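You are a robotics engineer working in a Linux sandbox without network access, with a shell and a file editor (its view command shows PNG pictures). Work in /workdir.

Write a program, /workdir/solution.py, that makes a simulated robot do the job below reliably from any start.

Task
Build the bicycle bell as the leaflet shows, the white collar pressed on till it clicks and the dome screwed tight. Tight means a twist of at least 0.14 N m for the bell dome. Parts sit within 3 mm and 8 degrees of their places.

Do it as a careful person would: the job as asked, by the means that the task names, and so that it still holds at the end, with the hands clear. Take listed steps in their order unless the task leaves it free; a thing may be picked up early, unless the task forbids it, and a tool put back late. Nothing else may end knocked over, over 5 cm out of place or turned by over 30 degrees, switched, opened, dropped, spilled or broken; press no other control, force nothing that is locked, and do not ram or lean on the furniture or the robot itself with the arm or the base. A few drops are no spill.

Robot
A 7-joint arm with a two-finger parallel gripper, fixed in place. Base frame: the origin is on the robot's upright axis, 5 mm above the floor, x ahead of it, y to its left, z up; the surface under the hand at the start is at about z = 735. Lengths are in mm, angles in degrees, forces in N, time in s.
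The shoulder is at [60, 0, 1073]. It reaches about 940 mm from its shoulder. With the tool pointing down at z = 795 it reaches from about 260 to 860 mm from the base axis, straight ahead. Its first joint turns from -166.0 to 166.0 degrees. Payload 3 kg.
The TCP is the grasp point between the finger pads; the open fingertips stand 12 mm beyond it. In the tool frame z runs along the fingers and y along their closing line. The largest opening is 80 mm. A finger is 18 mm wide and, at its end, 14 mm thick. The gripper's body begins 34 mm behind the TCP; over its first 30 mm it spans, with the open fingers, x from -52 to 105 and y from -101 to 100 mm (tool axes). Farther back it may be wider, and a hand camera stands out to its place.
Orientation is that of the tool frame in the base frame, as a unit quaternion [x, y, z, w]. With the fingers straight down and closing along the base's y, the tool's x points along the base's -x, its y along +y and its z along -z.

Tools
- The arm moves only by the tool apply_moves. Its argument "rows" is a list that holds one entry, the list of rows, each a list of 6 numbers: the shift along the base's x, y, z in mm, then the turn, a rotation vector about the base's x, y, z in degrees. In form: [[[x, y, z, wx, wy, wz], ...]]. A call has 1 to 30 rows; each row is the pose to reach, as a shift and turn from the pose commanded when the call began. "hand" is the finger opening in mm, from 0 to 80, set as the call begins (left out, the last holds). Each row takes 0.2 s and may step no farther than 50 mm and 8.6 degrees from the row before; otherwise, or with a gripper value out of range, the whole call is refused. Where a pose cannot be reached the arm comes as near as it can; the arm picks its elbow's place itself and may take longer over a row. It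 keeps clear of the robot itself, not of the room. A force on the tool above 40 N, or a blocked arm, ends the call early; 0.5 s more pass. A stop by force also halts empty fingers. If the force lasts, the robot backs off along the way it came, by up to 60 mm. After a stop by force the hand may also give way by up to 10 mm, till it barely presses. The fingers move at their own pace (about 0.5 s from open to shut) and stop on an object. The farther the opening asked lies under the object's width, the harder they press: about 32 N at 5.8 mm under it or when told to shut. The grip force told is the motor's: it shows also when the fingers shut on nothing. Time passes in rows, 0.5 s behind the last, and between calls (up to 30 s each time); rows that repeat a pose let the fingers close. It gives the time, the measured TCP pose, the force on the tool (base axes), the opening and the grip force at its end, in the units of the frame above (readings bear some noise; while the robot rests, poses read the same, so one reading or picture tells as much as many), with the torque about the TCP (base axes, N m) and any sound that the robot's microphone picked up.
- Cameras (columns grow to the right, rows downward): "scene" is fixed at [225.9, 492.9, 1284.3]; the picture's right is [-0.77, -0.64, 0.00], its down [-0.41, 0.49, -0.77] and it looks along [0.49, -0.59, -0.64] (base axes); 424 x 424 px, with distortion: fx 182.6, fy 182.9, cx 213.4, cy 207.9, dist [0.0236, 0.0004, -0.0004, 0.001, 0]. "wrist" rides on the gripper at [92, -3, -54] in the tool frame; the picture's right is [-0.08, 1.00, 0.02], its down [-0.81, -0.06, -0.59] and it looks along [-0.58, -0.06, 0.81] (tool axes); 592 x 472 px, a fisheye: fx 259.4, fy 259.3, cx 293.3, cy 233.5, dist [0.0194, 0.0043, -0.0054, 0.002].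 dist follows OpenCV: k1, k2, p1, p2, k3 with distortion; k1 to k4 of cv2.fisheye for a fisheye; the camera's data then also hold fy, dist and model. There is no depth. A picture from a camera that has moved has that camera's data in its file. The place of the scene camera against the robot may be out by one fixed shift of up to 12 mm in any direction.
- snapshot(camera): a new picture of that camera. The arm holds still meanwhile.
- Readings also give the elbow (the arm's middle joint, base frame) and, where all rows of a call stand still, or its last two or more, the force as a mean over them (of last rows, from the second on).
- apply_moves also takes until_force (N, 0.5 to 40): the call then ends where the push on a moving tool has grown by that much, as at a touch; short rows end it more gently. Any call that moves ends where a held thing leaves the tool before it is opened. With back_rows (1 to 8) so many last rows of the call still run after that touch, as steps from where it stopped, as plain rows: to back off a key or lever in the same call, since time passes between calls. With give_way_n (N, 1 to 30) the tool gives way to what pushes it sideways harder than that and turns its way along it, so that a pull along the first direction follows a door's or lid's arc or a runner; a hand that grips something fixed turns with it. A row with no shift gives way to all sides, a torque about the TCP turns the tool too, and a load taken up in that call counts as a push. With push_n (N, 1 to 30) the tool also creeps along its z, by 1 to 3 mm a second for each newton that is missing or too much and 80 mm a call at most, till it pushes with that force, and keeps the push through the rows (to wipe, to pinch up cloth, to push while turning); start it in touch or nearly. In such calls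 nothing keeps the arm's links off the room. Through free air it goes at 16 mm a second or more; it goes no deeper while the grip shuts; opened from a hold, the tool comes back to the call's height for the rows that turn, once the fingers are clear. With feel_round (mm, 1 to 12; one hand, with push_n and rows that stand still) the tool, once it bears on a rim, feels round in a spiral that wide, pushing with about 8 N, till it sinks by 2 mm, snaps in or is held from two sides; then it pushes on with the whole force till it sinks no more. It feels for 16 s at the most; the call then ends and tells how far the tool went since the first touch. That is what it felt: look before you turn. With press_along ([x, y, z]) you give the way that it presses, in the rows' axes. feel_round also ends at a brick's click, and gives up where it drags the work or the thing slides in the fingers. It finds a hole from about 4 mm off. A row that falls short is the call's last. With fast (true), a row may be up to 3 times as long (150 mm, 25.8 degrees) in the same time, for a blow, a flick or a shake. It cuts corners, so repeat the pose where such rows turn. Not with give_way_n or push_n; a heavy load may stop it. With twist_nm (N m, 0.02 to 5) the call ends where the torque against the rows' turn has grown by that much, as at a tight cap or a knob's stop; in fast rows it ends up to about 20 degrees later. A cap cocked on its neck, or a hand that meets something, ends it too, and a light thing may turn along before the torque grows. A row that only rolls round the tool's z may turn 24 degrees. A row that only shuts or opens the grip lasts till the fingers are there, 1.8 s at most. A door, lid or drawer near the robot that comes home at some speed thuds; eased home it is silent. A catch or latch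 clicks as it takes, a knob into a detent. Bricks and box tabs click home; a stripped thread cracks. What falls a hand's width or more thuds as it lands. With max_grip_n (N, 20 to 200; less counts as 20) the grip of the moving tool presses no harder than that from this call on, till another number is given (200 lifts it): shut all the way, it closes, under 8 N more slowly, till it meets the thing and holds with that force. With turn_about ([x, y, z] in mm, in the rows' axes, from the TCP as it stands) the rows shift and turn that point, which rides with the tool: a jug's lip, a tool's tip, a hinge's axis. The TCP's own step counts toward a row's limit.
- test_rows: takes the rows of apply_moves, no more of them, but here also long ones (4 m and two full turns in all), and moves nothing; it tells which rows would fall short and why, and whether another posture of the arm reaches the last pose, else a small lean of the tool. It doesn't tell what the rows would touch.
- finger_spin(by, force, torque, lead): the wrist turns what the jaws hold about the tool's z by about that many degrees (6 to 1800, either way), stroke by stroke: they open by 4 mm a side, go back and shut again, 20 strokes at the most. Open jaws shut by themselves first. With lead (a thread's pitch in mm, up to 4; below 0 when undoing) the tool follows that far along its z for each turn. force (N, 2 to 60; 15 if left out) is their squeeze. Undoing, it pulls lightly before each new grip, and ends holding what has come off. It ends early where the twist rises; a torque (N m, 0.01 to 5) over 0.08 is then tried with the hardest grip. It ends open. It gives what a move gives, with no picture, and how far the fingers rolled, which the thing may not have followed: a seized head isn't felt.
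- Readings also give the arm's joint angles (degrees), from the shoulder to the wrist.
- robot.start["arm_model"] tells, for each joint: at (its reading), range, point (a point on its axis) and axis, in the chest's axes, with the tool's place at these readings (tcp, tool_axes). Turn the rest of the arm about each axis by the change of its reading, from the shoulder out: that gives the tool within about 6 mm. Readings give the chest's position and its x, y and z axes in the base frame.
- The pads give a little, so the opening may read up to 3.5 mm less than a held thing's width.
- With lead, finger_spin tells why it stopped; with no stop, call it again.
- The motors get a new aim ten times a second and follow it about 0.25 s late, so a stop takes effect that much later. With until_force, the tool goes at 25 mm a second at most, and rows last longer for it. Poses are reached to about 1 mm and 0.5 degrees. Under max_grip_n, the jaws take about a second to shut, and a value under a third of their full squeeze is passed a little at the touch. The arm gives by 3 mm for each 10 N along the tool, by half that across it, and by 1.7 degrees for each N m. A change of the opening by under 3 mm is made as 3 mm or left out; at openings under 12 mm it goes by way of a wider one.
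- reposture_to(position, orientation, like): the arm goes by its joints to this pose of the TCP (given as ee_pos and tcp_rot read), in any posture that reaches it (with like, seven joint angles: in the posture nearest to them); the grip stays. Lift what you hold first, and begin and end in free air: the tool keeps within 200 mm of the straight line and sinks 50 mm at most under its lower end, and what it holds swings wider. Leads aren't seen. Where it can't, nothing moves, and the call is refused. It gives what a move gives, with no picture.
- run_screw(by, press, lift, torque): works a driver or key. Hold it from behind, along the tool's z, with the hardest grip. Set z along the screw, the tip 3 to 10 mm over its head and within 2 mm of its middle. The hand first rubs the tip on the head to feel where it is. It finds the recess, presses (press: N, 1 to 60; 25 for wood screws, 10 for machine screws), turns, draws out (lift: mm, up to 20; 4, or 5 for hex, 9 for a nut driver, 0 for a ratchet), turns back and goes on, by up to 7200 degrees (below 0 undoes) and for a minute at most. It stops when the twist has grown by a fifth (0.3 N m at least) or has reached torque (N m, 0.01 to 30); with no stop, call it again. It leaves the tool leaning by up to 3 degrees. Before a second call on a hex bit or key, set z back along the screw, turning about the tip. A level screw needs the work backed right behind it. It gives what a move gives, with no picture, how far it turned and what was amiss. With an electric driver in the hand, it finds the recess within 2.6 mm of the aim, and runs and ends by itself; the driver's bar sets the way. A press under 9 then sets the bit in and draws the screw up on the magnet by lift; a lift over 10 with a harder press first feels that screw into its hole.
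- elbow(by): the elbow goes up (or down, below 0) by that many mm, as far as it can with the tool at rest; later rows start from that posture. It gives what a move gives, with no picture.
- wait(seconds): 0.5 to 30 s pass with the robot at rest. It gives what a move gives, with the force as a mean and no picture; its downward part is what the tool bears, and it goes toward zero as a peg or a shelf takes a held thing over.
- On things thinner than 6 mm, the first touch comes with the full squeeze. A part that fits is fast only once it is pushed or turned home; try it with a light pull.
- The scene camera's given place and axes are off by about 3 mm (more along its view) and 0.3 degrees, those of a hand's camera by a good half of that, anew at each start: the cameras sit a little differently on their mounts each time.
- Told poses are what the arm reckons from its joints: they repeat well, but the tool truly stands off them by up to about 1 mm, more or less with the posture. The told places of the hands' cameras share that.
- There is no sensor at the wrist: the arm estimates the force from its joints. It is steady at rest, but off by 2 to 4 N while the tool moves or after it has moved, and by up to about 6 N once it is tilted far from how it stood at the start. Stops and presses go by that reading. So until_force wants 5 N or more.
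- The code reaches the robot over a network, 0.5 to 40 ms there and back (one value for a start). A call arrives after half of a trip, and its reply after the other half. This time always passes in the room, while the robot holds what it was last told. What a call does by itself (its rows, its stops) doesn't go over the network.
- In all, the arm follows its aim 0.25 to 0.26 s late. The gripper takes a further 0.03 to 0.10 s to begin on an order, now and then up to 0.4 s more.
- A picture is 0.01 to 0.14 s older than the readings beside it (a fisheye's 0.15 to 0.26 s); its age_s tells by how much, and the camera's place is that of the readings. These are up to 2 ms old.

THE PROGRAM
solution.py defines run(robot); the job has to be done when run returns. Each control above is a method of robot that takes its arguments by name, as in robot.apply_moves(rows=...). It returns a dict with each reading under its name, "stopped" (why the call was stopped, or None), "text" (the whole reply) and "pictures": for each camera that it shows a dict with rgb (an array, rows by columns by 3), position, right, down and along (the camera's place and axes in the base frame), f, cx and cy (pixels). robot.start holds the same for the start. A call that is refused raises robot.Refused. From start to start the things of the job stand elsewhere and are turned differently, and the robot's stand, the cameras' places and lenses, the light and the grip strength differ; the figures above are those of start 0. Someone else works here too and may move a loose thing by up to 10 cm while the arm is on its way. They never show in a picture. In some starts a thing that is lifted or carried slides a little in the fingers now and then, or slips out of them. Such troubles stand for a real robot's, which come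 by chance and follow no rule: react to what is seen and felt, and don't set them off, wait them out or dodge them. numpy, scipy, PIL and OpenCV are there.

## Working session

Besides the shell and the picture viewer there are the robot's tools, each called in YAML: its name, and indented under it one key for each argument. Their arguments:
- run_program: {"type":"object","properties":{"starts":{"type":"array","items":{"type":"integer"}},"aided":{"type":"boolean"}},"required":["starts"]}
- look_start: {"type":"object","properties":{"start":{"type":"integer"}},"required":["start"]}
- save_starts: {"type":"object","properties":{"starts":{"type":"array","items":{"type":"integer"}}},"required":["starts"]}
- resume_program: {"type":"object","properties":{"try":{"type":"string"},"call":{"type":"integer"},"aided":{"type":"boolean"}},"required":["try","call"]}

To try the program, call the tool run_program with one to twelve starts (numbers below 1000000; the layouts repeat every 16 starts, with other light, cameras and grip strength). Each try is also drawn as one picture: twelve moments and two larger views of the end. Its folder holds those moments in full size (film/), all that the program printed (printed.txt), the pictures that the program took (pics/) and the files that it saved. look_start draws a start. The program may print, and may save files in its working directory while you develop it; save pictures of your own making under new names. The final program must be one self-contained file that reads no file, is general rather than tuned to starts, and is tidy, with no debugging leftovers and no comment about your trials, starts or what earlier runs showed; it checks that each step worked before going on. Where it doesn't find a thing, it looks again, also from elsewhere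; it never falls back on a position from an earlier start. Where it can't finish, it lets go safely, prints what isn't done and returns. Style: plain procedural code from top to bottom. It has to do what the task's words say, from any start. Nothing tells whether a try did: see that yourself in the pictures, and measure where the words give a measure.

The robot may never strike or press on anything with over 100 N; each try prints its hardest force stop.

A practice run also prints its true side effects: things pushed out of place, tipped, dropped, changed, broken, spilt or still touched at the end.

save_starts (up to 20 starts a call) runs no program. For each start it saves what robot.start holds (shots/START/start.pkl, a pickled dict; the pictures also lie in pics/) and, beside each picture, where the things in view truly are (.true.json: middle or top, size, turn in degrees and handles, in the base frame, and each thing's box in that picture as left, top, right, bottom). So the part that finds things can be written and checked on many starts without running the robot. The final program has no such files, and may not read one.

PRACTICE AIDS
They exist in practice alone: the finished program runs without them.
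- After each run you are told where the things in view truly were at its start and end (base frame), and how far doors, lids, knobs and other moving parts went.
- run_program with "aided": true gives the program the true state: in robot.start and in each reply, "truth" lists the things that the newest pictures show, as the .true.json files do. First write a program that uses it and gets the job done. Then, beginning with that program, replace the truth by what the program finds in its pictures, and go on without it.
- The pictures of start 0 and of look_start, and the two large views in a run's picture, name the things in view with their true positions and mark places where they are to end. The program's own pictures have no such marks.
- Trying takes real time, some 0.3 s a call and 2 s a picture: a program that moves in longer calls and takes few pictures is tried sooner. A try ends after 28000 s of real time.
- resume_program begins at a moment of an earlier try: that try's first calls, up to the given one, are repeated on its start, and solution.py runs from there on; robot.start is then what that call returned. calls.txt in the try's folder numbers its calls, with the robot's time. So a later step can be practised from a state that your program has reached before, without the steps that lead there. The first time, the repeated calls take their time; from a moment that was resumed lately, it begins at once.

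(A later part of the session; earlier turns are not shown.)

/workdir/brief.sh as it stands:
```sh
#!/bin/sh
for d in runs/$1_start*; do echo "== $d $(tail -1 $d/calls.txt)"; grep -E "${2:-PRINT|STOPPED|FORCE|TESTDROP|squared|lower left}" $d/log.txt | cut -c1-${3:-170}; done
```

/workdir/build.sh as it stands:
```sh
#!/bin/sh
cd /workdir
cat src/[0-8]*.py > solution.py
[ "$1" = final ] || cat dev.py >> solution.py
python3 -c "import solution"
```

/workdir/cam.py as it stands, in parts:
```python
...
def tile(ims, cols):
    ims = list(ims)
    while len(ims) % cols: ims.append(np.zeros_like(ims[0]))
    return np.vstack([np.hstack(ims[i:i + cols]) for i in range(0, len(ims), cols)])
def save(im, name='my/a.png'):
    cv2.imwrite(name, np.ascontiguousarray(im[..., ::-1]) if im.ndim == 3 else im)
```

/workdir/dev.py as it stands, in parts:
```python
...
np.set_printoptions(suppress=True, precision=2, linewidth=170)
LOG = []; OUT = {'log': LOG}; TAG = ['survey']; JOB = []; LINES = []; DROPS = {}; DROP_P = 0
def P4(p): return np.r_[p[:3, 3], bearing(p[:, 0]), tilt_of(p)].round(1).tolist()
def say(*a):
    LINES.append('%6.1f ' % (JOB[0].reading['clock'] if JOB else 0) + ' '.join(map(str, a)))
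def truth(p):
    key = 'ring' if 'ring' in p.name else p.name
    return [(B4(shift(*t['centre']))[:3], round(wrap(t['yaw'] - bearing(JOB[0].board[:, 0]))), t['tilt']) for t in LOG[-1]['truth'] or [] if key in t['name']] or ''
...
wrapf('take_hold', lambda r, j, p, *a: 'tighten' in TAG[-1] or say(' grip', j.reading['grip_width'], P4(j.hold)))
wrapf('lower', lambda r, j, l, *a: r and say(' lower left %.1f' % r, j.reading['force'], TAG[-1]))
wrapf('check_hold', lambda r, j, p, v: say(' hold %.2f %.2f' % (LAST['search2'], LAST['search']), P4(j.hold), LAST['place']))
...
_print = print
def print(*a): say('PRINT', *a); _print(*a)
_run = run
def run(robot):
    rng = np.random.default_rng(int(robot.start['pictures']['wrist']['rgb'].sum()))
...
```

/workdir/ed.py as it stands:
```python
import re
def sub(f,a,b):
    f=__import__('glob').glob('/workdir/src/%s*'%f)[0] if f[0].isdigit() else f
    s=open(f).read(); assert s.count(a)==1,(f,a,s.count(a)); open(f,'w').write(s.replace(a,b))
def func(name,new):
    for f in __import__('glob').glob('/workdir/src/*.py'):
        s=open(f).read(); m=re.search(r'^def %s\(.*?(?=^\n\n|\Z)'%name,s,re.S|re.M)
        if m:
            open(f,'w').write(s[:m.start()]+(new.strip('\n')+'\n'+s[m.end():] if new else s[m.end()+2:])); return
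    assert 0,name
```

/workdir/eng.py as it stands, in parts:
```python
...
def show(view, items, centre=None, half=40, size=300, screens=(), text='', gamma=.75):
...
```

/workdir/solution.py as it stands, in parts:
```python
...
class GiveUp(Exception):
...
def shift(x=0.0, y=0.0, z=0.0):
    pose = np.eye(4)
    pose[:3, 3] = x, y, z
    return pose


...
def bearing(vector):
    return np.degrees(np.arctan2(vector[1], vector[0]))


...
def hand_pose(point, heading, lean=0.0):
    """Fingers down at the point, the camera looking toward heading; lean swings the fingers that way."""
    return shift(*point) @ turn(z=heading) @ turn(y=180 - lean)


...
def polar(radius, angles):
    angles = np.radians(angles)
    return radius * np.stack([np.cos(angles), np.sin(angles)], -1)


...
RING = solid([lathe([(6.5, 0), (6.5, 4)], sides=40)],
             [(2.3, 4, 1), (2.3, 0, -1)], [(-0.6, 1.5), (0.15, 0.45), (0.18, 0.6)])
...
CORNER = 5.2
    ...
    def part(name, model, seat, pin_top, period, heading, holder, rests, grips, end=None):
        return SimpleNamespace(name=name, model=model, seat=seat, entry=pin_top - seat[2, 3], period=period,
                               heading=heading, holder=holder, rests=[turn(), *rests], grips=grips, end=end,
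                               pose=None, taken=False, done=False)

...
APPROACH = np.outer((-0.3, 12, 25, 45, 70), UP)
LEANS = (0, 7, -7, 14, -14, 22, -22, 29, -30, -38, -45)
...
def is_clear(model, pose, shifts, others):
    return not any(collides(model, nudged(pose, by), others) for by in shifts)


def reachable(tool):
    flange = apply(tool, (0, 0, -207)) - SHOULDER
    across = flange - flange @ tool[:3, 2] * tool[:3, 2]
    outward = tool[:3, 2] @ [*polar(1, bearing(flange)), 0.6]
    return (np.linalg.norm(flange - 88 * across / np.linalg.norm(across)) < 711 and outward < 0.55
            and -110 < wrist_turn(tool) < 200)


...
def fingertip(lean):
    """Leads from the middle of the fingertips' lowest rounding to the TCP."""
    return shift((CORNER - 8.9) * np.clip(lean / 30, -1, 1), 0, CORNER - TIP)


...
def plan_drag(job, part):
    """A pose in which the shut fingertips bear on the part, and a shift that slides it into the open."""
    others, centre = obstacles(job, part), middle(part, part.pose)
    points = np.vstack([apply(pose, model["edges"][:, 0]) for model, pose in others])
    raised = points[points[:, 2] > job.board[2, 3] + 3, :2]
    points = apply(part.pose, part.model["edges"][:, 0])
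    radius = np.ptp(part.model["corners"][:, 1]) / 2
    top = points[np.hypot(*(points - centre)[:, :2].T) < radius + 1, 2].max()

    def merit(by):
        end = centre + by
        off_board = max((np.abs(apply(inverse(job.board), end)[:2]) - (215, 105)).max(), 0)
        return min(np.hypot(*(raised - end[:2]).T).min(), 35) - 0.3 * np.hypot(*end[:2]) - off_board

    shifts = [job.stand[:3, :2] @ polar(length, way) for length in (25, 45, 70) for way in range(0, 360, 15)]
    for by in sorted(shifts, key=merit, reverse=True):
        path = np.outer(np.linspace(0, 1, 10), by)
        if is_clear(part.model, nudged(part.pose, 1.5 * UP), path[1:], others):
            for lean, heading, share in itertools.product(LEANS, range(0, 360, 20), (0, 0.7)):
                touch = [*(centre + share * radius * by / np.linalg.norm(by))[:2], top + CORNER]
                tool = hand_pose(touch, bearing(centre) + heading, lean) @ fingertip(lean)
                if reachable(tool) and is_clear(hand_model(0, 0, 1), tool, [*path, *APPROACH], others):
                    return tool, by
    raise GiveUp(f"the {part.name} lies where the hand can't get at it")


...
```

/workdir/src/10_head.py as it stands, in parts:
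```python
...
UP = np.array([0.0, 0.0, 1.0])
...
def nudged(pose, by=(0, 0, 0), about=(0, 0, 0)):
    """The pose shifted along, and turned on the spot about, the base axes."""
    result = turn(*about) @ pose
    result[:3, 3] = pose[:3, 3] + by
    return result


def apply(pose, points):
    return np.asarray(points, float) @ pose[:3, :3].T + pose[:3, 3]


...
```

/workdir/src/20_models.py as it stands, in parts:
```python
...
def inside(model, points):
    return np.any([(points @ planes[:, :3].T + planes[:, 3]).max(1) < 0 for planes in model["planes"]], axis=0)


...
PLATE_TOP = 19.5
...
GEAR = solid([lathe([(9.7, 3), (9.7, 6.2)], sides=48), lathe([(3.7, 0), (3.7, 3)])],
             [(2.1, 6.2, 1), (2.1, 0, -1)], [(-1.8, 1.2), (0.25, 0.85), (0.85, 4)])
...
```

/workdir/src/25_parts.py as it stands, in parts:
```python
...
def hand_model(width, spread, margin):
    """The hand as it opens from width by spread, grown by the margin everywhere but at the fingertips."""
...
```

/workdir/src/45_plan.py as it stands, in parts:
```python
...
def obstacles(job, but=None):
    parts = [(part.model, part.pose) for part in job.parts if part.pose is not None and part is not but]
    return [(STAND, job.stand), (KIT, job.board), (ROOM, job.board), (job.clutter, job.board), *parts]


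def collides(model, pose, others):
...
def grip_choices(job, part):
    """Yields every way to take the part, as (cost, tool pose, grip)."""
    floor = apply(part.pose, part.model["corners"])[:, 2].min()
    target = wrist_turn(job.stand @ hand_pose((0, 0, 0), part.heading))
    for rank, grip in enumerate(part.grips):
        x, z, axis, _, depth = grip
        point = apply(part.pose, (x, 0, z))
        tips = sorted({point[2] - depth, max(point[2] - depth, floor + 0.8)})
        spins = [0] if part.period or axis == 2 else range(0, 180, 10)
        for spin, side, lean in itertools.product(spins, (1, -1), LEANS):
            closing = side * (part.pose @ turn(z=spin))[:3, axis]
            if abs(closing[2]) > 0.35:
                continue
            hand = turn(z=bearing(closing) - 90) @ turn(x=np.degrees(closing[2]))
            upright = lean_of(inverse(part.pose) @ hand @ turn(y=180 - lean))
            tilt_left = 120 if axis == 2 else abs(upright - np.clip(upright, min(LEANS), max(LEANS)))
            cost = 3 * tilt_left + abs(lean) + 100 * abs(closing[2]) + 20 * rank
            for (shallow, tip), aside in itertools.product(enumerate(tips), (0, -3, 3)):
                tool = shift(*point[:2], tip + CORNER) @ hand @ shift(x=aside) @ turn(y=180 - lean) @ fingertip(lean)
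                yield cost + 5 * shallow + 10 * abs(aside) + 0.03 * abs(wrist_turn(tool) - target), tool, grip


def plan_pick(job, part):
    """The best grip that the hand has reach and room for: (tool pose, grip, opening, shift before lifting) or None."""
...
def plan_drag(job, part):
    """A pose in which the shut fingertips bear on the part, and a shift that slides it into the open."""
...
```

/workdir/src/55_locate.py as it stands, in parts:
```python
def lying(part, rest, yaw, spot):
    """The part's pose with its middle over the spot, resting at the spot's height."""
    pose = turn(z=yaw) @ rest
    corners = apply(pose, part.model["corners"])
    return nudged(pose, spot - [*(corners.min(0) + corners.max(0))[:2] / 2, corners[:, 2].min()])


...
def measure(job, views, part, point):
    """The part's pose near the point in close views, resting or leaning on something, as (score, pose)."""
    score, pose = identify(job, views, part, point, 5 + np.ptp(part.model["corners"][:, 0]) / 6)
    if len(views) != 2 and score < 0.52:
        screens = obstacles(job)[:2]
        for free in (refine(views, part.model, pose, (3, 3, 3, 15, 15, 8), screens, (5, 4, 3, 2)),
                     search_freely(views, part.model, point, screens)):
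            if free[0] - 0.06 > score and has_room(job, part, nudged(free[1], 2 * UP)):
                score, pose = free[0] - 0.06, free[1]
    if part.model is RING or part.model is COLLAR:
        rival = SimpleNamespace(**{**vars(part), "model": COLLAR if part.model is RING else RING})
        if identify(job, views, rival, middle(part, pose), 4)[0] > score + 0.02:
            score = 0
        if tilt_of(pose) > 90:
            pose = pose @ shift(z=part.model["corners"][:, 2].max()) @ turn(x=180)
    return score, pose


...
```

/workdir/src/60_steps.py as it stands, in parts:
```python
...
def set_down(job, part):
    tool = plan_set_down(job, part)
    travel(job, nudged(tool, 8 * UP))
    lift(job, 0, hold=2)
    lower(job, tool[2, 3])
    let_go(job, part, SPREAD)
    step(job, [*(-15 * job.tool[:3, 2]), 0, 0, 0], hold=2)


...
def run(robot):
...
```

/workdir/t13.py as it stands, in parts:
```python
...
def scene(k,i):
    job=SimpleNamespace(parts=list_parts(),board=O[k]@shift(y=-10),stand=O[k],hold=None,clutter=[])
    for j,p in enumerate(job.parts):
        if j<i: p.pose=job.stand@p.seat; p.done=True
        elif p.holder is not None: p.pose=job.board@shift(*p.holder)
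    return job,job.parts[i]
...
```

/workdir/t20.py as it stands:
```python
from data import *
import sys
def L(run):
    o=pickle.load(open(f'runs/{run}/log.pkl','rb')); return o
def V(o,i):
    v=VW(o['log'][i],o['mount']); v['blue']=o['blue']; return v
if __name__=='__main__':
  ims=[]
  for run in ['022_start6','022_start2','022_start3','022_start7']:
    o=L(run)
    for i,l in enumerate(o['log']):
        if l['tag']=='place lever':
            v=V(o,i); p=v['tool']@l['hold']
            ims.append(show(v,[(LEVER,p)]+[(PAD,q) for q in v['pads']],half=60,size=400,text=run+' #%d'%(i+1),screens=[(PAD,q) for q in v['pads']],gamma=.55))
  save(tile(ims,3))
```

```bash
cd /workdir && grep -v " stand 0" runs/025_start9/log.txt | sed -n 12,32p | cut -c1-190; grep -v " stand 0" runs/025_start12/log.txt | tail -12 | cut -c1-220; ./brief.sh 025 "resisted|seat dome|TESTDROP" 130; cat > t24.py <<'E'
from t20 import *
o=L('025_start9'); ims=[]
idx=[i for i,l in enumerate(o['log']) if l['tag']=='go_over gear'][1]
p=o['log'][idx]['poses'][1]
for i in range(idx-3,idx+1):
    ims.append(show(V(o,i),[(GEAR,p)],half=60,size=300))
o=L('025_start12'); n=len(o['log'])
c=[t['centre'] for t in o['log'][-1]['truth'] if 'ring' in t['name']][-1]
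for i in range(n-4,n): ims.append(show(V(o,i),[],centre=c,half=80,size=300))
save(tile(ims,4))
E
python3 t24.py
```

```text
 140.5  grip 17.5 [-0.0, 0.0, 13.9, -120.1, 179.6]
 143.3 TESTDROP place gear [-92.2, 48.0, 117.0]
 146.4 PRINT gear: it left the fingers
 156.8 seat gear 0.00 [inf inf] #18 [([-94.1, 47.5, 5.2], -167, 33)]
 161.5  sightings gear [[-92, 47, 0], [-211, -123, 10], [-396, -90, -12]]
 187.8 inspect gear 0.53 [-93.7, 47.7, 0.0, 41.9, 0.0] #22 [([-94.1, 47.5, 5.2], -167, 33)]
 187.8  plan_pick [-93.7, 47.7, 13.8] head 2 lean 0 ((0, 4.6, 1, 19.5, 2.8), 28.5) 
 194.4  pregrasp 0.23 [-3.5  4.   0. ]
 194.4 PRINT gear: it isn't where it was a moment ago
 211.0 seat gear 0.00 [inf inf] #25 [([-94.1, 47.5, 5.2], -167, 33)]
 232.6 inspect gear 0.69 [-93.3, 47.6, 0.0, 41.9, 0.0] #28 [([-94.1, 47.5, 5.2], -167, 33)]
 232.6  plan_pick [-93.3, 47.6, 13.8] head 2 lean 0 ((0, 4.6, 1, 19.5, 2.8), 28.5) 
 246.4  pregrasp 0.21 [-4.  4.  0.]
 246.4 PRINT gear: it isn't where it was a moment ago
 262.9 seat gear 0.00 [inf inf] #31 [([-94.1, 47.5, 5.2], -167, 33)]
 284.7 inspect gear 0.68 [-93.7, 47.4, 0.0, 41.9, 0.0] #34 [([-94.1, 47.5, 5.2], -167, 33)]
 284.7  plan_pick [-93.7, 47.4, 13.8] head 2 lean 0 ((0, 4.6, 1, 19.5, 2.8), 28.5) 
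 298.4  pregrasp 0.22 [-4.  1.  0.]
 298.4 PRINT gear: it isn't where it was a moment ago
 314.9 seat gear 0.00 [inf inf] #37 [([-94.1, 47.5, 5.2], -167, 33)]
 336.6 inspect gear 0.68 [-93.4, 47.4, 0.0, 41.9, 0.0] #40 [([-94.1, 47.5, 5.2], -167, 33)]
 273.1 inspect left ring 0.78 [162.3, -55.6, 10.1, 101.6, 0.0] #27 [([106.5, -54.9, 11.1], 180, 0), ([162.7, -55.5, 11.1], -11, 0)]
 273.1  plan_pick [162.3, -55.6, 20.1] head 172 lean 0 ((0, 2, 1, 13, 4), 22) 
 283.0  pregrasp 0.68 [ 0.  -0.5  0. ]
 292.8  grip 11.8 [-0.1, -0.0, 9.7, -110.4, 179.6]
 295.7 TESTDROP place left ring [35.1, -9.3, 116.8]
 299.2 PRINT left ring: it left the fingers
 309.3 seat left ring 0.16 [inf inf] #30 [([106.5, -54.9, 11.1], 180, 0), ([33.6, -8.6, 21.1], -6, 0)]
 323.2 seat striker arm 0.56 [-0.13  0.55] #32 [([-0.8, 9.8, 69.1], 1, 0)]
 329.8  sightings left ring [[34, -9, 20], [-106, 50, 9], [-10, -11, 69]]
 353.3 inspect left ring 0.64 [33.4, -9.1, 19.5, 101.6, 0.0] #36 [([106.5, -54.9, 11.1], 180, 0), ([33.6, -8.6, 21.1], -6, 0)]
 353.3  plan_pick None None 
 353.3 PRINT Stopped: the left ring lies where the hand can't get at it. Not done: fit left ring, fit right ring, fit collar, press collar, straighten right ring, straighten lever, fit dome, tighten dome
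== runs/025_start10 747 1094.4 s apply_moves
  85.0 TESTDROP place lever [-36.5, -6.2, 117.7]
 524.4 TESTDROP place collar [99.9, 50.1, 78.1]
 747.7 seat dome 0.79 [-0.42  0.  ] #70 [([-0.6, 10.3, 81.5], -96, 0)]
 760.8 seat dome 0.78 [-0.72  0.  ] #72 [([-0.6, 10.3, 81.5], -96, 0)]
 862.1 seat dome 0.78 [-2.32  0.  ] #74 [([-0.8, 11.3, 80.5], 124, 0)]
 956.9 seat dome 0.77 [-2.61  0.  ] #76 [([-0.8, 11.3, 79.5], -15, 0)]
1062.8 resisted 1442 [0.33, 0.44, 0.44, 0.42, 0.65] 0.16
1078.0 seat dome 0.74 [-3.47  0.  ] #78 [([-0.8, 11.3, 78.5], -96, 0)]
1089.4 resisted 1444 [0.44, 0.44, 0.42, 0.65, 0.55] 0.16
== runs/025_start12 220 378.8 s apply_moves
 295.7 TESTDROP place left ring [35.1, -9.3, 116.8]
== runs/025_start8 690 966.5 s apply_moves
 594.1 TESTDROP place dome [3.6, 9.9, 117.3]
 607.7 seat dome 0.75 [-0.26  0.  ] #56 [([1.2, 9.8, 80.6], -10, 0)]
 620.8 seat dome 0.74 [-0.54  0.  ] #58 [([1.2, 9.8, 80.6], -10, 0)]
 725.5 seat dome 0.76 [-1.72  0.  ] #60 [([1.2, 9.8, 78.6], -150, 0)]
 819.5 seat dome 0.75 [-2.81  0.  ] #62 [([1.2, 9.8, 77.6], 70, 0)]
 933.7 resisted 1442 [0.22, 0.23, 0.2, 0.3, 0.47] 0.02
 948.8 seat dome 0.75 [-3.81  0.  ] #64 [([1.9, 10.6, 76.6], -10, 0)]
 961.5 resisted 1444 [0.23, 0.2, 0.3, 0.47, 0.47] 0.02
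== runs/025_start9 399 721.0 s apply_moves
 143.3 TESTDROP place gear [-92.2, 48.0, 117.0]
```

View /workdir/my/a.png

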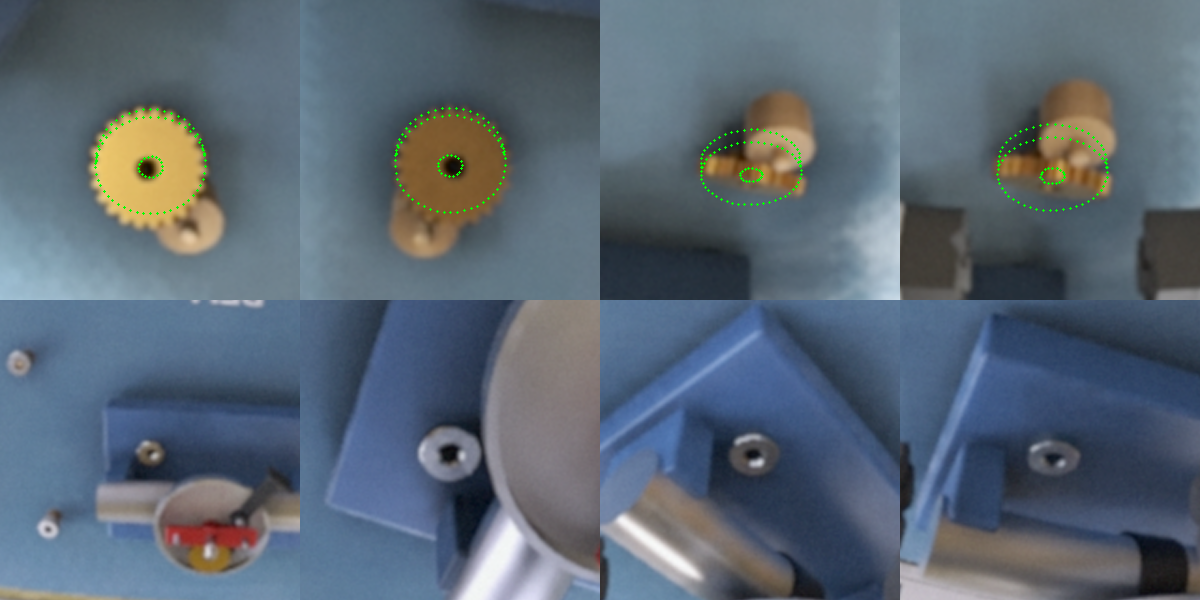

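```bash
cd /workdir && cat t13.py; cat drops.py; cat t17.py
```

```text
from data import *
import sys
rng=np.random.default_rng(int(sys.argv[1])); O=[pickle.load(open(f,'rb'))['stand'] for f in FILES] if not glob.glob('my/stands.pkl') else pickle.load(open('my/stands.pkl','rb'))
pickle.dump(O,open('my/stands.pkl','wb'))
def scene(k,i):
    job=SimpleNamespace(parts=list_parts(),board=O[k]@shift(y=-10),stand=O[k],hold=None,clutter=[])
    for j,p in enumerate(job.parts):
        if j<i: p.pose=job.stand@p.seat; p.done=True
        elif p.holder is not None: p.pose=job.board@shift(*p.holder)
    return job,job.parts[i]
def landing(job,p):
    home=np.array(p.holder[:2] if p.holder is not None else (-158,-55) if p.name=='lever' else (170,50))
    while 1:
        xy=home+(np.array([0,10])-home)*rng.uniform(0,1)+rng.normal(0,25,2)
        z=PLATE_TOP if abs(xy[0])<59 and abs(xy[1]-10)<42 else 0 if abs(xy[1])<120 else -12
        r=0 if rng.random()<.6 else rng.integers(len(p.rests))
        p.pose=lying(p,p.rests[r],rng.uniform(0,360),apply(job.board,(*xy,z)))
        if not collides(p.model,nudged(p.pose,.1*UP),obstacles(job,p)): return xy,z,r
if __name__=='__main__':
  for i in (0,1,2,3,5,6):
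    bad=[]; T=[]
    for _ in range(25):
        k=rng.integers(len(O)); job,p=scene(k,i); xy,z,r=landing(job,p); t=time.time()
        if plan_pick(job,p) is None: bad.append((*xy.round().astype(int).tolist(),int(z),int(r)))
        T.append(time.time()-t)
    print(p.name,len(bad),bad,'%.1f %.1f'%(np.mean(T),max(T)))
from data import *
def cases(names=None,starts=None):
    for f in sorted(glob.glob('runs/020_start*/log.pkl'),key=lambda f:int(f.split('start')[1].split('/')[0])):
        n=int(f.split('start')[1].split('/')[0])
        if starts and n not in starts: continue
        o=pickle.load(open(f,'rb'))
        for i,p in enumerate(list_parts()):
            if names and not any(x in p.name for x in names) or p.name not in o['drops']: continue
            L=[l for l in o['log'] if l['tag']=='drop '+p.name]; V=[VW(l,o['mount']) for l in L]
            for v in V: v['blue']=o['blue']
            job=SimpleNamespace(parts=list_parts(),board=o['board'],stand=o['stand'],hold=None,blue=o['blue'],mount=o['mount'],o=o)
            for q,pose in zip(job.parts,L[0]['poses']): q.pose=pose
            yield n,job,job.parts[i],V,o['drops'][p.name]
from drops import *
import sys
for n,job,p,V,t in cases(sys.argv[1:]):
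    c=np.array(t['centre'],float); t0=time.time(); job.clutter=find_clutter(job,V[0]); job.first_view=VW([l for l in job.o['log'] if l['tag']=='survey'][1],job.mount); job.first_view['blue']=job.blue
    S=sightings(job,V[0],p); d=[round(np.linalg.norm(middle(p,s)-c)) for s in S[:3]]; t1=time.time()
    line='%d %s tilt %d: wide %s'%(n,p.name,t['tilt'],d); ok=d and d[0]<10
    if len(V)>1:
        sc,pose=measure(job,V[1:]+V[1:],p,c)
        e=np.linalg.norm(middle(p,pose)-c); line+=' close %.2f d%.0f t%.0f'%(sc,e,tilt_of(pose))
        ok=ok and sc>.48 and e<5 and abs(tilt_of(pose)-(t['tilt']%180 if 'ring' in p.name or 'col' in p.name else t['tilt']))<8
    if not ok: print(line,'(%.0fs %.0fs)'%(t1-t0,time.time()-t1))
```

```bash
cd /workdir && cat > e4.py <<'E'
from ed import *
sub('55','if len(views) != 2 and score < 0.52:','if len(views) != 2:')
sub('45','enumerate(tips), (0, -3, 3)):','enumerate(tips), (0, -3, 3, -5.5, 5.5)):')
E
python3 e4.py; sed -i 's/clutter=\[\])/clutter={"edges":np.zeros((0,1,3)),"planes":[]})/' t13.py; cat > t25.py <<'E'
import sys; sys.argv=[0,0]+sys.argv[1:]
from t13 import *
for i in map(int,sys.argv[2:]):
    job,p=scene(0,i); print(p.name); T=[]
    for y in range(36,-37,-6):
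        row=''
        for x in range(0,58,6):
            if i<3: x=-x
            p.pose=lying(p,p.rests[0],0,apply(job.stand,(x,y,PLATE_TOP))); t=time.time()
            if collides(p.model,nudged(p.pose,.1*UP),obstacles(job,p)): row+='#'; continue
            if plan_pick(job,p) is not None: row+='.'; continue
            try: plan_drag(job,p); row+='d'
            except GiveUp: row+='X'
            T.append(time.time()-t)
        print('%3d'%y,row)
    print(max(T))
E
(timeout 550 python3 t25.py 3 > my/o1 &  timeout 550 python3 t25.py 1 > my/o2; wait; paste my/o1 my/o2)
```

```text
(no output)
```

```bash
cd /workdir && cat > t26.py <<'E'
import sys; sys.argv=[0,0]
from t13 import *
job,p=scene(0,3); p.pose=lying(p,p.rests[0],0,apply(job.stand,(20,-6,PLATE_TOP)))
print([(len(m['edges']),len(m['planes']),sum(map(len,m['planes']))) for m,_ in obstacles(job,p)],len(hand_model(13,9,1)['corners']),[len(x) for x in hand_model(13,9,1)['planes']])
import cProfile,pstats
cProfile.run('t=time.time();print(plan_pick(job,p),time.time()-t)\ntry: plan_drag(job,p)\nexcept GiveUp: print(time.time()-t)','my/prof')
pstats.Stats('my/prof').sort_stats('cumtime').print_stats(12)
E
OMP_NUM_THREADS=1 python3 t26.py | cut -c1-170 | grep -v "^$" | head -22
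```

```text
[(2054, 49, 426), (1740, 21, 554), (452, 2, 11), (0, 0, 0), (491, 4, 46), (276, 2, 76), (684, 5, 102), (276, 1, 42), (396, 1, 42)] 352 [12, 12, 11, 11, 10, 6, 6, 11]
None 8.644699573516846
25.681260108947754
Mon Jan  4 04:31:29 2027    my/prof
         4452914 function calls in 25.681 seconds
   Ordered by: cumulative time
   List reduced from 151 to 12 due to restriction <12>
   ncalls  tottime  percall  cumtime  percall filename:lineno(function)
        1    0.000    0.000   25.681   25.681 {built-in method builtins.exec}
        1    0.001    0.001   25.681   25.681 <string>:1(<module>)
    26748    0.011    0.000   23.675    0.001 {built-in method builtins.any}
    27501    0.082    0.000   23.391    0.001 /workdir/src/45_plan.py:8(collides)
    26699    0.030    0.000   23.345    0.001 /workdir/src/45_plan.py:17(is_clear)
    53896    0.026    0.000   23.305    0.000 /workdir/src/45_plan.py:18(<genexpr>)
    37680    5.476    0.000   22.368    0.001 /workdir/src/20_models.py:56(inside)
        1    0.176    0.176   17.037   17.037 /workdir/src/45_plan.py:102(plan_drag)
   361030   16.661    0.000   16.661    0.000 {method 'reduce' of 'numpy.ufunc' objects}
   285474    0.090    0.000   16.657    0.000 {method 'max' of 'numpy.ndarray' objects}
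        1    0.015    0.015    8.644    8.644 /workdir/src/45_plan.py:88(plan_pick)
```

```bash
cd /workdir && cat > e5.py <<'E'
from ed import *
sub('20','''    return np.any([(points @ planes[:, :3].T + planes[:, 3]).max(1) < 0 for planes in model["planes"]], axis=0)''',
'''    columns = np.vstack([points.T, np.ones(len(points))])
    return np.any([(planes @ columns).max(0) < 0 for planes in model["planes"]], axis=0)''')
E
python3 e5.py; export OMP_NUM_THREADS=1; python3 t26.py | head -2;  sed -i 's/range(36,-37,-6)/range(35,-37,-7)/; s/range(0,58,6)/range(0,58,7)/' t25.py; (timeout 550 python3 -u t25.py 3 > my/o1 &  timeout 550 python3 -u t25.py 1 > my/o2; wait; paste my/o1 my/o2)
```

```text
[(2054, 49, 426), (1740, 21, 554), (452, 2, 11), (0, 0, 0), (491, 4, 46), (276, 2, 76), (684, 5, 102), (276, 1, 42), (396, 1, 42)] 352 [12, 12, 11, 11, 10, 6, 6, 11]
None 2.131025791168213
left ring	gear
 35 .........	 35 .........
 28 XX.......	 28 XX.......
 21 XXXXXXX..	 21 XXXXXX###
 14 XXXXXX###	 14 XXXXX####
  7 XXXXXX###	  7 XXXXX####
  0 XXXXXX###	  0 XXXXX####
 -7 XXXXXX###	 -7 XXXXX####
-14 XXXXXX###	-14 XXXXX####
-21 XXXXXXX..	-21 XXXXXX###
-28 XX.......	-28 XXXX.Xd..
-35 d........	-35 .dXX.....
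13.387987613677979	25.857998609542847
```

```bash
cd /workdir && cat > e6.py <<'E'
from ed import *
sub('45','''    shifts = [job.stand[:3, :2] @ polar(length, way) for length in (25, 45, 70) for way in range(0, 360, 15)]
    for by in sorted(shifts, key=merit, reverse=True):
        path = np.outer(np.linspace(0, 1, 10), by)
        if is_clear(part.model, nudged(part.pose, 1.5 * UP), path[1:], others):
            for lean, heading, share in itertools.product(LEANS, range(0, 360, 20), (0, 0.7)):
                touch = [*(centre + share * radius * by / np.linalg.norm(by))[:2], top + CORNER]
                tool = hand_pose(touch, bearing(centre) + heading, lean) @ fingertip(lean)
                if reachable(tool) and is_clear(hand_model(0, 0, 1), tool, [*path, *APPROACH], others):
                    return tool, by
''','''    spots = centre[:2] + [(0, 0), *polar(0.7 * radius, range(0, 360, 45))]
    tools = [hand_pose([*spot, top + CORNER], bearing(centre) + heading, lean) @ fingertip(lean) @ shift(y=aside)
             for aside, spot, lean, heading in itertools.product((0, 7, -7), spots, LEANS, range(0, 360, 15))]
    tools = [tool for tool in tools if reachable(tool) and not collides(hand_model(0, 0, 1), tool, others)]
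    shifts = [job.stand[:3, :2] @ polar(length, way) for length in (15, 25, 45, 70) for way in range(0, 360, 15)]
    for by in sorted(shifts, key=merit, reverse=True):
        path = np.outer(np.linspace(0, 1, 10), by)
        if is_clear(part.model, nudged(part.pose, 1.5 * UP), path[1:], others):
            for tool in tools:
                if is_clear(hand_model(0, 0, 1), tool, [*path[::-1], *APPROACH], others):
                    return tool, by
''')
sub('dev.py','DROP_P = 0\n','DROP_P = 0; PRACTICE = False\n')
sub('dev.py','_run = run\n','''_persist = persist
def persist(job, action, part):
    if not PRACTICE: return _persist(job, action, part)
    if action is not fit or part.model is RING and not job.parts[2].done: return
    try: _persist(job, action, part); say('RESULT ok', part.name)
    except GiveUp as e: say('RESULT fail', e, truth(part)); _print('FAIL', e)
_run = run
''')
sub('dev.py',"def print(*a): say('PRINT', *a); _print(*a)","def print(*a): say('PRINT', *a); PRACTICE or _print(*a)")
E
python3 e6.py; export OMP_NUM_THREADS=1; (timeout 550 python3 -u t25.py 3 > my/o1 &  timeout 550 python3 -u t25.py 1 > my/o2; wait; paste my/o1 my/o2); ./build.sh; echo "DROP_P = 1; PRACTICE = True" >> solution.py
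```

```text
left ring	gear
 35 .........	 35 .........
 28 XX.......	 28 XX.......
 21 XXXXddd..	 21 XXXXdd###
 14 XXXXXX###	 14 XXXXX####
  7 XXXXXX###	  7 XXXXX####
  0 XXXXXX###	  0 XXXXX####
 -7 XXXXXX###	 -7 XXXXX####
-14 XXXXXX###	-14 XXXXX####
-21 XXXXddd..	-21 XXXXXX###
```

run_program:
  starts: [9,12,13,14]
  aided: true

```text
start 9: the program ran to its end; ended at 2645 s after 1391 calls; force stops 3, the hardest at 45 N; side effects: none; picture: runs/026_start9/film.png
truly, at the start (base frame, mm): thumb lever middle [336.0, 609.0, 775.0], turned -87.0 degrees; gear wheel middle [446.0, 647.0, 773.0], turned 152.0 degrees; striker arm middle [399.0, 689.0, 778.0], turned -152.0 degrees; striker ring middle [533.0, 427.0, 773.0], turned -37.0 degrees; striker ring middle [575.0, 389.0, 773.0], turned -43.0 degrees; retaining collar middle [598.0, 510.0, 774.0], turned 48.0 degrees; bell dome middle [624.0, 411.0, 772.0], turned 141.0 degrees; folded blue t-shirt middle [790.0, 174.0, 801.0], turned -42.0 degrees; folded blue t-shirt middle [790.0, 175.0, 779.0], turned -41.0 degrees; folded blue t-shirt middle [798.0, 173.0, 759.0], turned -43.0 degrees
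truly, at the end (base frame, mm): thumb lever middle [476.0, 551.0, 829.0], turned -45.0 degrees; striker ring middle [470.0, 499.0, 763.0], turned -39.0 degrees; bell dome middle [497.0, 548.0, 842.0], turned 150.0 degrees; bell stand middle [497.0, 548.0, 804.0], turned -42.0 degrees; bell kit board middle [490.0, 540.0, 772.0], turned -42.0 degrees; bell leaflet middle [639.0, 727.0, 881.0], turned -42.0 degrees
FAIL every try to fit the left ring went wrong

start 12: the program ran to its end; ended at 1022 s after 608 calls; force stops 0; side effects: none; picture: runs/026_start12/film.png
truly, at the start (base frame, mm): thumb lever middle [705.0, 260.0, 774.0], turned -64.0 degrees; gear wheel middle [790.0, 196.0, 772.0], turned -99.0 degrees; striker arm middle [802.0, 258.0, 777.0], turned -64.0 degrees; striker ring middle [644.0, 10.0, 772.0], turned 78.0 degrees; striker ring middle [632.0, -45.0, 772.0], turned -113.0 degrees; bell dome middle [751.0, -137.0, 772.0], turned -165.0 degrees; bell stand middle [729.0, 102.0, 804.0], turned -102.0 degrees; bell kit board middle [719.0, 104.0, 772.0], turned -102.0 degrees
truly, at the end (base frame, mm): thumb lever middle [722.0, 122.0, 828.0], turned -105.0 degrees; gear wheel middle [743.0, 99.0, 825.0], turned 166.0 degrees; striker arm middle [729.0, 102.0, 830.0], turned -102.0 degrees; striker ring middle [726.0, 86.0, 834.0], turned 86.0 degrees; striker ring middle [733.0, 118.0, 834.0], turned -105.0 degrees; retaining collar middle [729.0, 102.0, 837.0], turned -1.0 degrees; bell dome middle [751.0, -137.0, 772.0], turned -165.0 degrees; bell stand middle [729.0, 102.0, 804.0], turned -102.0 degrees; bell kit board middle [719.0, 104.0, 772.0], turned -102.0 degrees; bell leaflet middle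 [949.0, 56.0, 881.0], turned -102.0 degrees
FAIL the dome lies where the hand can't get at it

start 13: the program ran to its end; ended at 895 s after 515 calls; force stops 0; side effects: none; picture: runs/026_start13/film.png
truly, at the start (base frame, mm): thumb lever middle [651.0, 317.0, 764.0], turned -77.0 degrees; gear wheel middle [745.0, 265.0, 762.0], turned -108.0 degrees; striker arm middle [747.0, 328.0, 767.0], turned -57.0 degrees; bell dome middle [758.0, 4.0, 761.0], turned 96.0 degrees; folded blue t-shirt middle [606.0, -303.0, 790.0], turned -92.0 degrees; folded blue t-shirt middle [608.0, -303.0, 769.0], turned -91.0 degrees; folded blue t-shirt middle [611.0, -310.0, 748.0], turned -93.0 degrees
truly, at the end (base frame, mm): thumb lever middle [691.0, 179.0, 818.0], turned -93.0 degrees; gear wheel middle [734.0, 250.0, 753.0], turned -113.0 degrees; striker arm middle [825.0, 199.0, 744.0], turned -107.0 degrees; striker ring middle [633.0, 56.0, 762.0], turned -76.0 degrees; striker ring middle [632.0, 1.0, 762.0], turned -89.0 degrees; bell dome middle [702.0, 161.0, 831.0], turned 23.0 degrees; bell stand middle [702.0, 161.0, 793.0], turned -92.0 degrees; bell kit board middle [692.0, 162.0, 762.0], turned -92.0 degrees; bell leaflet middle [930.0, 145.0, 871.0], turned -91.0 degrees
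FAIL the gear lies where the hand can't get at it
FAIL the striker arm lies where the hand can't get at it

start 14: the program ran to its end; ended at 2879 s after 1524 calls; force stops 0; side effects: none; picture: runs/026_start14/film.png
truly, at the start (base frame, mm): thumb lever middle [584.0, 485.0, 761.0], turned 79.0 degrees; gear wheel middle [702.0, 451.0, 759.0], turned -89.0 degrees; striker arm middle [694.0, 513.0, 764.0], turned -6.0 degrees; bell dome middle [751.0, 195.0, 758.0], turned -81.0 degrees; bell stand middle [675.0, 342.0, 790.0], turned -83.0 degrees; bell kit board middle [665.0, 340.0, 759.0], turned -83.0 degrees
truly, at the end (base frame, mm): thumb lever middle [627.0, 354.0, 815.0], turned -52.0 degrees; bell dome middle [647.0, 346.0, 828.0], turned 129.0 degrees; bell stand middle [647.0, 346.0, 790.0], turned -56.0 degrees; bell kit board middle [665.0, 340.0, 759.0], turned -83.0 degrees; bell leaflet middle [898.0, 370.0, 868.0], turned -83.0 degrees
FAIL the left ring lies where the hand can't get at it
```

```bash
cd /workdir && cat > story.py <<'E'
import sys,re
# compact story of a log: python3 story.py RUN [t0 t1]
t0,t1=map(float,sys.argv[2:4]) if len(sys.argv)>2 else (0,1e9); out=''
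for l in open(f'runs/{sys.argv[1]}/log.txt'):
    t=float(l[:6]); s=l[7:].strip()
    if not t0<=t<=t1: continue
    s=re.sub(r'(?<![\d.])(-?\d+\.\d)(?!\d)',lambda m:str(round(float(m.group(1)))),s).replace(', ',',')
    if s.startswith('inspect'): out+='\n%d '%t+s[8:]
    elif s.startswith('plan_pick'): out+=' |pick '+re.sub(r'^\[.*?\] ','',s[10:]).replace('head ','h').replace('lean ','l')
    elif s.startswith(('plan_drag','plan_set','RESULT','TESTDROP','STOPPED','FORCE','squared')): out+=' |'+s[:110]
    elif s.startswith('PRINT') and 'stopped in' not in s: out+=' !'+s.split(': ')[-1][:26]
    elif s.startswith('lower left'): out+=' L'+s.split()[2]
print(out)
E
python3 story.py 026_start9; python3 story.py 026_start12 | tail -4;  python3 story.py 026_start13
```

```text
56 lever 0.68 [-153,-51,8,18,0] #9 [([-161,-52,14],-45,0)] |pick h18 l0 ((-4,4,1,9,2),18) |TESTDROP place lever [-157,-53,101] !it left the fingers
133 lever 0.54 [-147,-66,9,61,20] #16 [([-151,-75,13],0,18)] |pick h64 l14 ((-4,4,1,9,2),18) !it has to be put down and  |plan_set_down [90,-97,14] head 90 lean 0 [90,-96,1,84,0] |STOPPED stopped in row 6: the held thing left the tool; the commanded pose is  set_down lever at [89,-97,22] !it left the fingers
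225 lever 0.55 [90,-96,0,82,0] #24 [([87,-103,6],20,0)] |pick h82 l0 ((-4,4,1,9,2),18) |RESULT ok lever
299 gear 0.94 [-105,50,9,42,0] #30 [([-105,50,12],-166,0)] |pick h102 l0 ((0,5,1,20,3),28) |TESTDROP place gear [-104,50,81] !it left the fingers
351 gear 0.98 [-105,50,9,42,0] #36 [([-105,50,12],-165,0)] |pick h102 l0 ((0,5,1,20,3),28) |RESULT ok gear
412 striker arm 0.77 [-167,50,9,71,0] #42 [([-168,50,17],-110,0)] |pick h161 l0 ((0,9,0,43,4),52) |TESTDROP place striker arm [-66,26,117] !it left the fingers
488 striker arm 0.58 [-103,7,12,38,131] #49 [([-107,11,6],38,131)] |pick h128 l0 ((0,9,0,43,4),52) !it has to be put down and  |plan_set_down [90,-97,14] head 90 lean 29 [90,-103,9,0,102] L1
571 striker arm 0.62 [91,-106,4,2,72] #55 [([91,-98,6],3,74)] |pick h-88 l0 ((0,9,0,43,4),52) !it has to be put down and  |plan_set_down [90,-97,16] head -90 lean -45 [90,-96,3,0,27]
659 striker arm 0.68 [89,-85,11,-177,132] #61 [([89,-80,6],2,131)] |pick h-87 l7 ((0,9,0,43,4),52) !it has to be put down and  |plan_set_down [90,-97,14] head 90 lean -26 [90,-92,8,0,99] L1
760 striker arm 0.63 [90,-89,4,-1,75] #67 [([90,-98,6],179,74)] |pick h89 l29 ((0,9,0,43,4),47) L1 !it has to be put down and  |plan_set_down [90,-97,14] head -90 lean -39 [90,-90,1,180,7] |STOPPED stopped in row 6: the held thing left the tool; the commanded pose is  set_down striker arm at [90,-97 !it left the fingers
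851 striker arm 0.67 [102,-85,0,176,0] #74 [([102,-85,8],-5,0)] |pick h86 l0 ((0,9,0,43,4),52) |RESULT ok striker arm
936 left ring 0.78 [164,-55,10,42,0] #80 [([107,-55,12],5,0),([164,-55,12],-1,0)] |pick h-158 l0 ((0,2,1,13,4),22) |TESTDROP place left ring [14,0,117] !it left the fingers |squared left ring
1049 left ring 0.18 [-12,24,69,24,90] #90 [([107,-55,12],5,0),([12,-44,2],3,0)]
1082 left ring 0.25 [-104,51,10,37,20] #94 [([12,-44,2],3,0)]
1123 left ring 0.68 [13,-44,0,42,0] #97 [([107,-55,12],5,0),([12,-44,2],3,0)] |pick h-88 l-38 ((0,2,1,13,4),17) |FORCE [2,-6,15] pick left ring [13,-46,25] |FORCE [0,-5,22] pick left ring [13,-46,25] |FORCE [0,-9,27] pick left ring [13,-46,25] |FORCE [-1,-10,30] pick left ring [13,-46,25] |FORCE [-1,-12,34] pick left ring [13,-46,25] |STOPPED stopped in row 2: the force on the tool passed its limit at 45 N (the  pick left ring at [12,-45,25]
1220 left ring 0.66 [12,-44,0,42,0] #105 [([107,-55,12],5,0),([12,-44,2],3,0)] |pick h-88 l-45 ((0,2,1,13,4),17) |FORCE [-1,-7,10] pick left ring [13,-46,23] |FORCE [-1,-6,10] pick left ring [13,-46,23] |FORCE [-2,-10,13] pick left ring [12,-46,23] |FORCE [-2,-10,15] pick left ring [13,-46,23] |FORCE [-2,-11,18] pick left ring [12,-46,23] |FORCE [-3,-11,20] pick left ring [12,-46,23] |FORCE [-2,-11,15] pick left ring [12,-46,23] L10 !the fingers met something 
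1321 left ring 0.67 [12,-44,0,42,0] #113 [([107,-55,12],5,0),([12,-44,2],3,0)] |pick h-88 l-38 ((0,2,1,13,4),17) |FORCE [2,-6,14] pick left ring [12,-45,25] |FORCE [3,-4,20] pick left ring [12,-45,25] |FORCE [2,-7,24] pick left ring [12,-45,25] |FORCE [1,-7,25] pick left ring [12,-45,25] |FORCE [1,-9,28] pick left ring [12,-45,25] |FORCE [1,-9,33] pick left ring [12,-45,25] |STOPPED stopped in row 3: the force on the tool passed its limit at 41 N (the  pick left ring at [12,-45,25]
1421 left ring 0.71 [12,-43,0,42,0] #121 [([107,-54,12],5,0),([12,-44,2],3,0)] |pick h-88 l-45 ((0,2,1,13,4),17) |FORCE [4,-6,11] pick left ring [13,-46,23] |FORCE [4,-6,13] pick left ring [13,-46,23] |FORCE [4,-6,16] pick left ring [13,-46,23] L10 !the fingers met something 
1519 left ring 0.69 [12,-43,0,42,0] #129 [([107,-54,12],5,0),([12,-44,2],3,0)] |pick h-88 l-38 ((0,2,1,13,4),17) |FORCE [-1,-6,13] pick left ring [12,-45,25] |FORCE [-2,-7,15] pick left ring [12,-45,25] |FORCE [-5,-6,19] pick left ring [12,-45,25] |FORCE [-5,-6,24] pick left ring [12,-45,25] |FORCE [-5,-7,28] pick left ring [12,-45,25] |FORCE [-6,-7,32] pick left ring [12,-45,25] |FORCE [-6,-10,36] pick left ring [12,-45,25] |STOPPED stopped in row 2: the force on the tool passed its limit at 44 N (the  pick left ring at [12,-44,25]
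1620 left ring 0.72 [13,-43,0,42,0] #137 [([107,-54,12],5,0),([12,-42,2],3,0)] |pick h-88 l-30 ((0,2,1,13,4),22) !it isn't where it was a mo
1708 left ring 0.69 [12,-43,0,42,0] #145 [([107,-54,12],5,0),([12,-42,2],3,0)] |pick h-88 l-45 ((0,2,1,13,4),17) |FORCE [3,-3,12] pick left ring [12,-45,23] L9 !the fingers met something 
1805 left ring 0.68 [12,-43,0,42,0] #153 [([107,-54,12],5,0),([12,-42,2],3,0)] |pick h92 l29 ((0,2,1,13,4),17) !it isn't where it was a mo
1884 left ring 0.71 [12,-43,0,42,0] #161 [([107,-54,12],5,0),([12,-42,2],3,0)] |pick h92 l29 ((0,2,1,13,4),17) !it isn't where it was a mo
1963 left ring 0.67 [12,-43,0,42,0] #169 [([107,-54,12],5,0),([12,-42,2],3,0)] |pick h-88 l-30 ((0,2,1,13,4),22) !it isn't where it was a mo
2051 left ring 0.66 [12,-43,0,42,0] #177 [([107,-54,12],5,0),([12,-42,2],3,0)] |pick h-88 l-45 ((0,2,1,13,4),17) L9 !the fingers met something  |RESULT fail every try to fit the left ring went wrong [([107,-54,12],5,0),([12,-42,2],3,0)]
2108 right ring 0.73 [107,-54,10,42,0] #182 [([107,-54,12],5,0),([12,-42,2],3,0)] |pick h172 l0 ((0,2,1,13,4),22) |TESTDROP place right ring [107,-54,87] !it left the fingers
2187 right ring 0.48 [-106,53,8,-5,26] #191 [([12,-42,2],3,0)] |pick h113 l0 ((0,2,1,13,4),22) |STOPPED stopped in row 3: the held thing left the tool; the commanded pose is  pick right ring at [-105,52,27] !it left the fingers
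2266 right ring 0.26 [-106,51,9,42,0] #200 [([12,-44,2],3,0)]
2296 right ring 0.75 [90,-110,0,42,0] #203 [([90,-110,2],-33,180),([12,-44,2],3,0)] |pick h172 l0 ((0,2,1,13,4),22) |RESULT ok right ring
2368 collar 0.99 [100,51,10,42,0] #209 [([99,51,13],90,0)] |pick h172 l0 ((0,4,1,12,3),21) |TESTDROP place collar [96,49,117] !it left the fingers
2437 collar 0.87 [99,-8,0,42,0] #216 [([100,-8,3],-179,180)] |pick h-158 l0 ((0,4,1,12,3),21) L2 |RESULT ok collar
2518 dome 0.73 [185,-5,0,42,0] #223 [([185,-6,11],-176,0)] |pick h22 l0 ((0,5,1,58,4),67) |TESTDROP place dome [108,2,116] !it left the fingers
2589 dome 0.68 [108,1,0,42,0] #230 [([108,1,11],-142,0)] |pick h132 l0 ((0,5,1,58,4),67) |RESULT ok dome !PRINT The bell is built.
813 collar 1.00 [100,50,10,102,0] #80 [([100,50,13],90,0)] |pick h172 l0 ((0,4,1,12,3),21) |TESTDROP place collar [72,38,117] !it left the fingers
875 collar 0.00 [75,27,3,102,0] #87 [([85,-59,3],93,0)]
904 collar 0.87 [85,-59,0,51,2] #90 [([85,-59,3],93,0)] |pick h171 l0 ((0,4,1,12,3),21) L1 |RESULT ok collar
1002 dome 0.64 [228,79,-1,-40,4] #97 [([230,80,11],-63,0)] |pick None None |RESULT fail the dome lies where the hand can't get at it [([230,80,11],-63,0)] !PRINT The bell is built.

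56 lever 0.63 [-151,-38,8,76,0] #9 [([-153,-46,14],15,0)] |pick h76 l0 ((-4,4,1,9,2),18) |TESTDROP place lever [-52,-11,116] !it left the fingers
127 lever 0.51 [-92,-36,9,-132,90] #16 [([-82,-34,7],-131,90)] |pick h48 l0 ((0,3,2,6,4),15) !it has to be put down and  |plan_set_down [90,-97,18] head 90 lean 0 [87,-97,10,-90,90]
210 lever 0.62 [87,-97,9,-90,90] #22 [([93,-90,7],-90,90)] |pick h180 l29 ((-6,2,0,50,4),60) !it has to be put down and  |plan_set_down [90,-97,14] head 90 lean -26 [84,-103,7,180,35] L2
297 lever 0.67 [84,-102,0,180,0] #28 [([91,-103,6],118,0)] |pick h-0 l0 ((-4,4,1,9,2),18) |RESULT ok lever
390 gear 0.94 [-104,50,9,92,0] #34 [([-104,50,12],-16,0)] |pick h102 l0 ((0,5,1,20,3),28) |TESTDROP place gear [-63,40,116] !it left the fingers
446 gear 0.61 [-89,40,7,-140,166] #41 [([-89,39,3],-21,0)] |pick None None |plan_drag [-89,40,20] head 5 lean 0 [ -0.61 -70.     0.  ] !it isn't where it was a mo
502 gear 0.61 [-89,40,7,-133,164] #47 [([-89,39,3],-21,0)] |pick None None |RESULT fail the gear lies where the hand can't get at it [([-89,39,3],-21,0)]
529 striker arm 0.81 [-167,50,9,-146,0] #49 [([-167,50,17],35,0)] |pick h124 l0 ((0,9,0,43,4),52) |TESTDROP place striker arm [-42,21,116] !it left the fingers
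586 striker arm 0.47 [-39,139,-9,-16,74] #56 [([-41,132,-6],-15,90)] |pick None None |RESULT fail the striker arm lies where the hand can't get at it [([-41,132,-6],-15,90)]
610 collar 1.04 [101,50,10,92,0] #58 [([101,50,13],90,0)] |pick h172 l0 ((0,4,1,12,3),21) |TESTDROP place collar [82,43,117] !it left the fingers
674 collar 0.76 [82,43,1,91,1] #65 [([82,42,3],92,0)] |pick h-179 l7 ((0,4,1,12,3),21) L0 L2 |RESULT ok collar
766 dome 0.72 [155,72,0,92,0] #72 [([156,72,11],-172,0)] |pick h92 l0 ((0,5,1,58,4),67) |TESTDROP place dome [54,31,117] !it left the fingers
827 dome 0.72 [93,46,0,92,0] #79 [([93,46,11],-167,0)] |pick h-178 l0 ((0,5,1,58,4),67) |RESULT ok dome !PRINT The bell is built.
```

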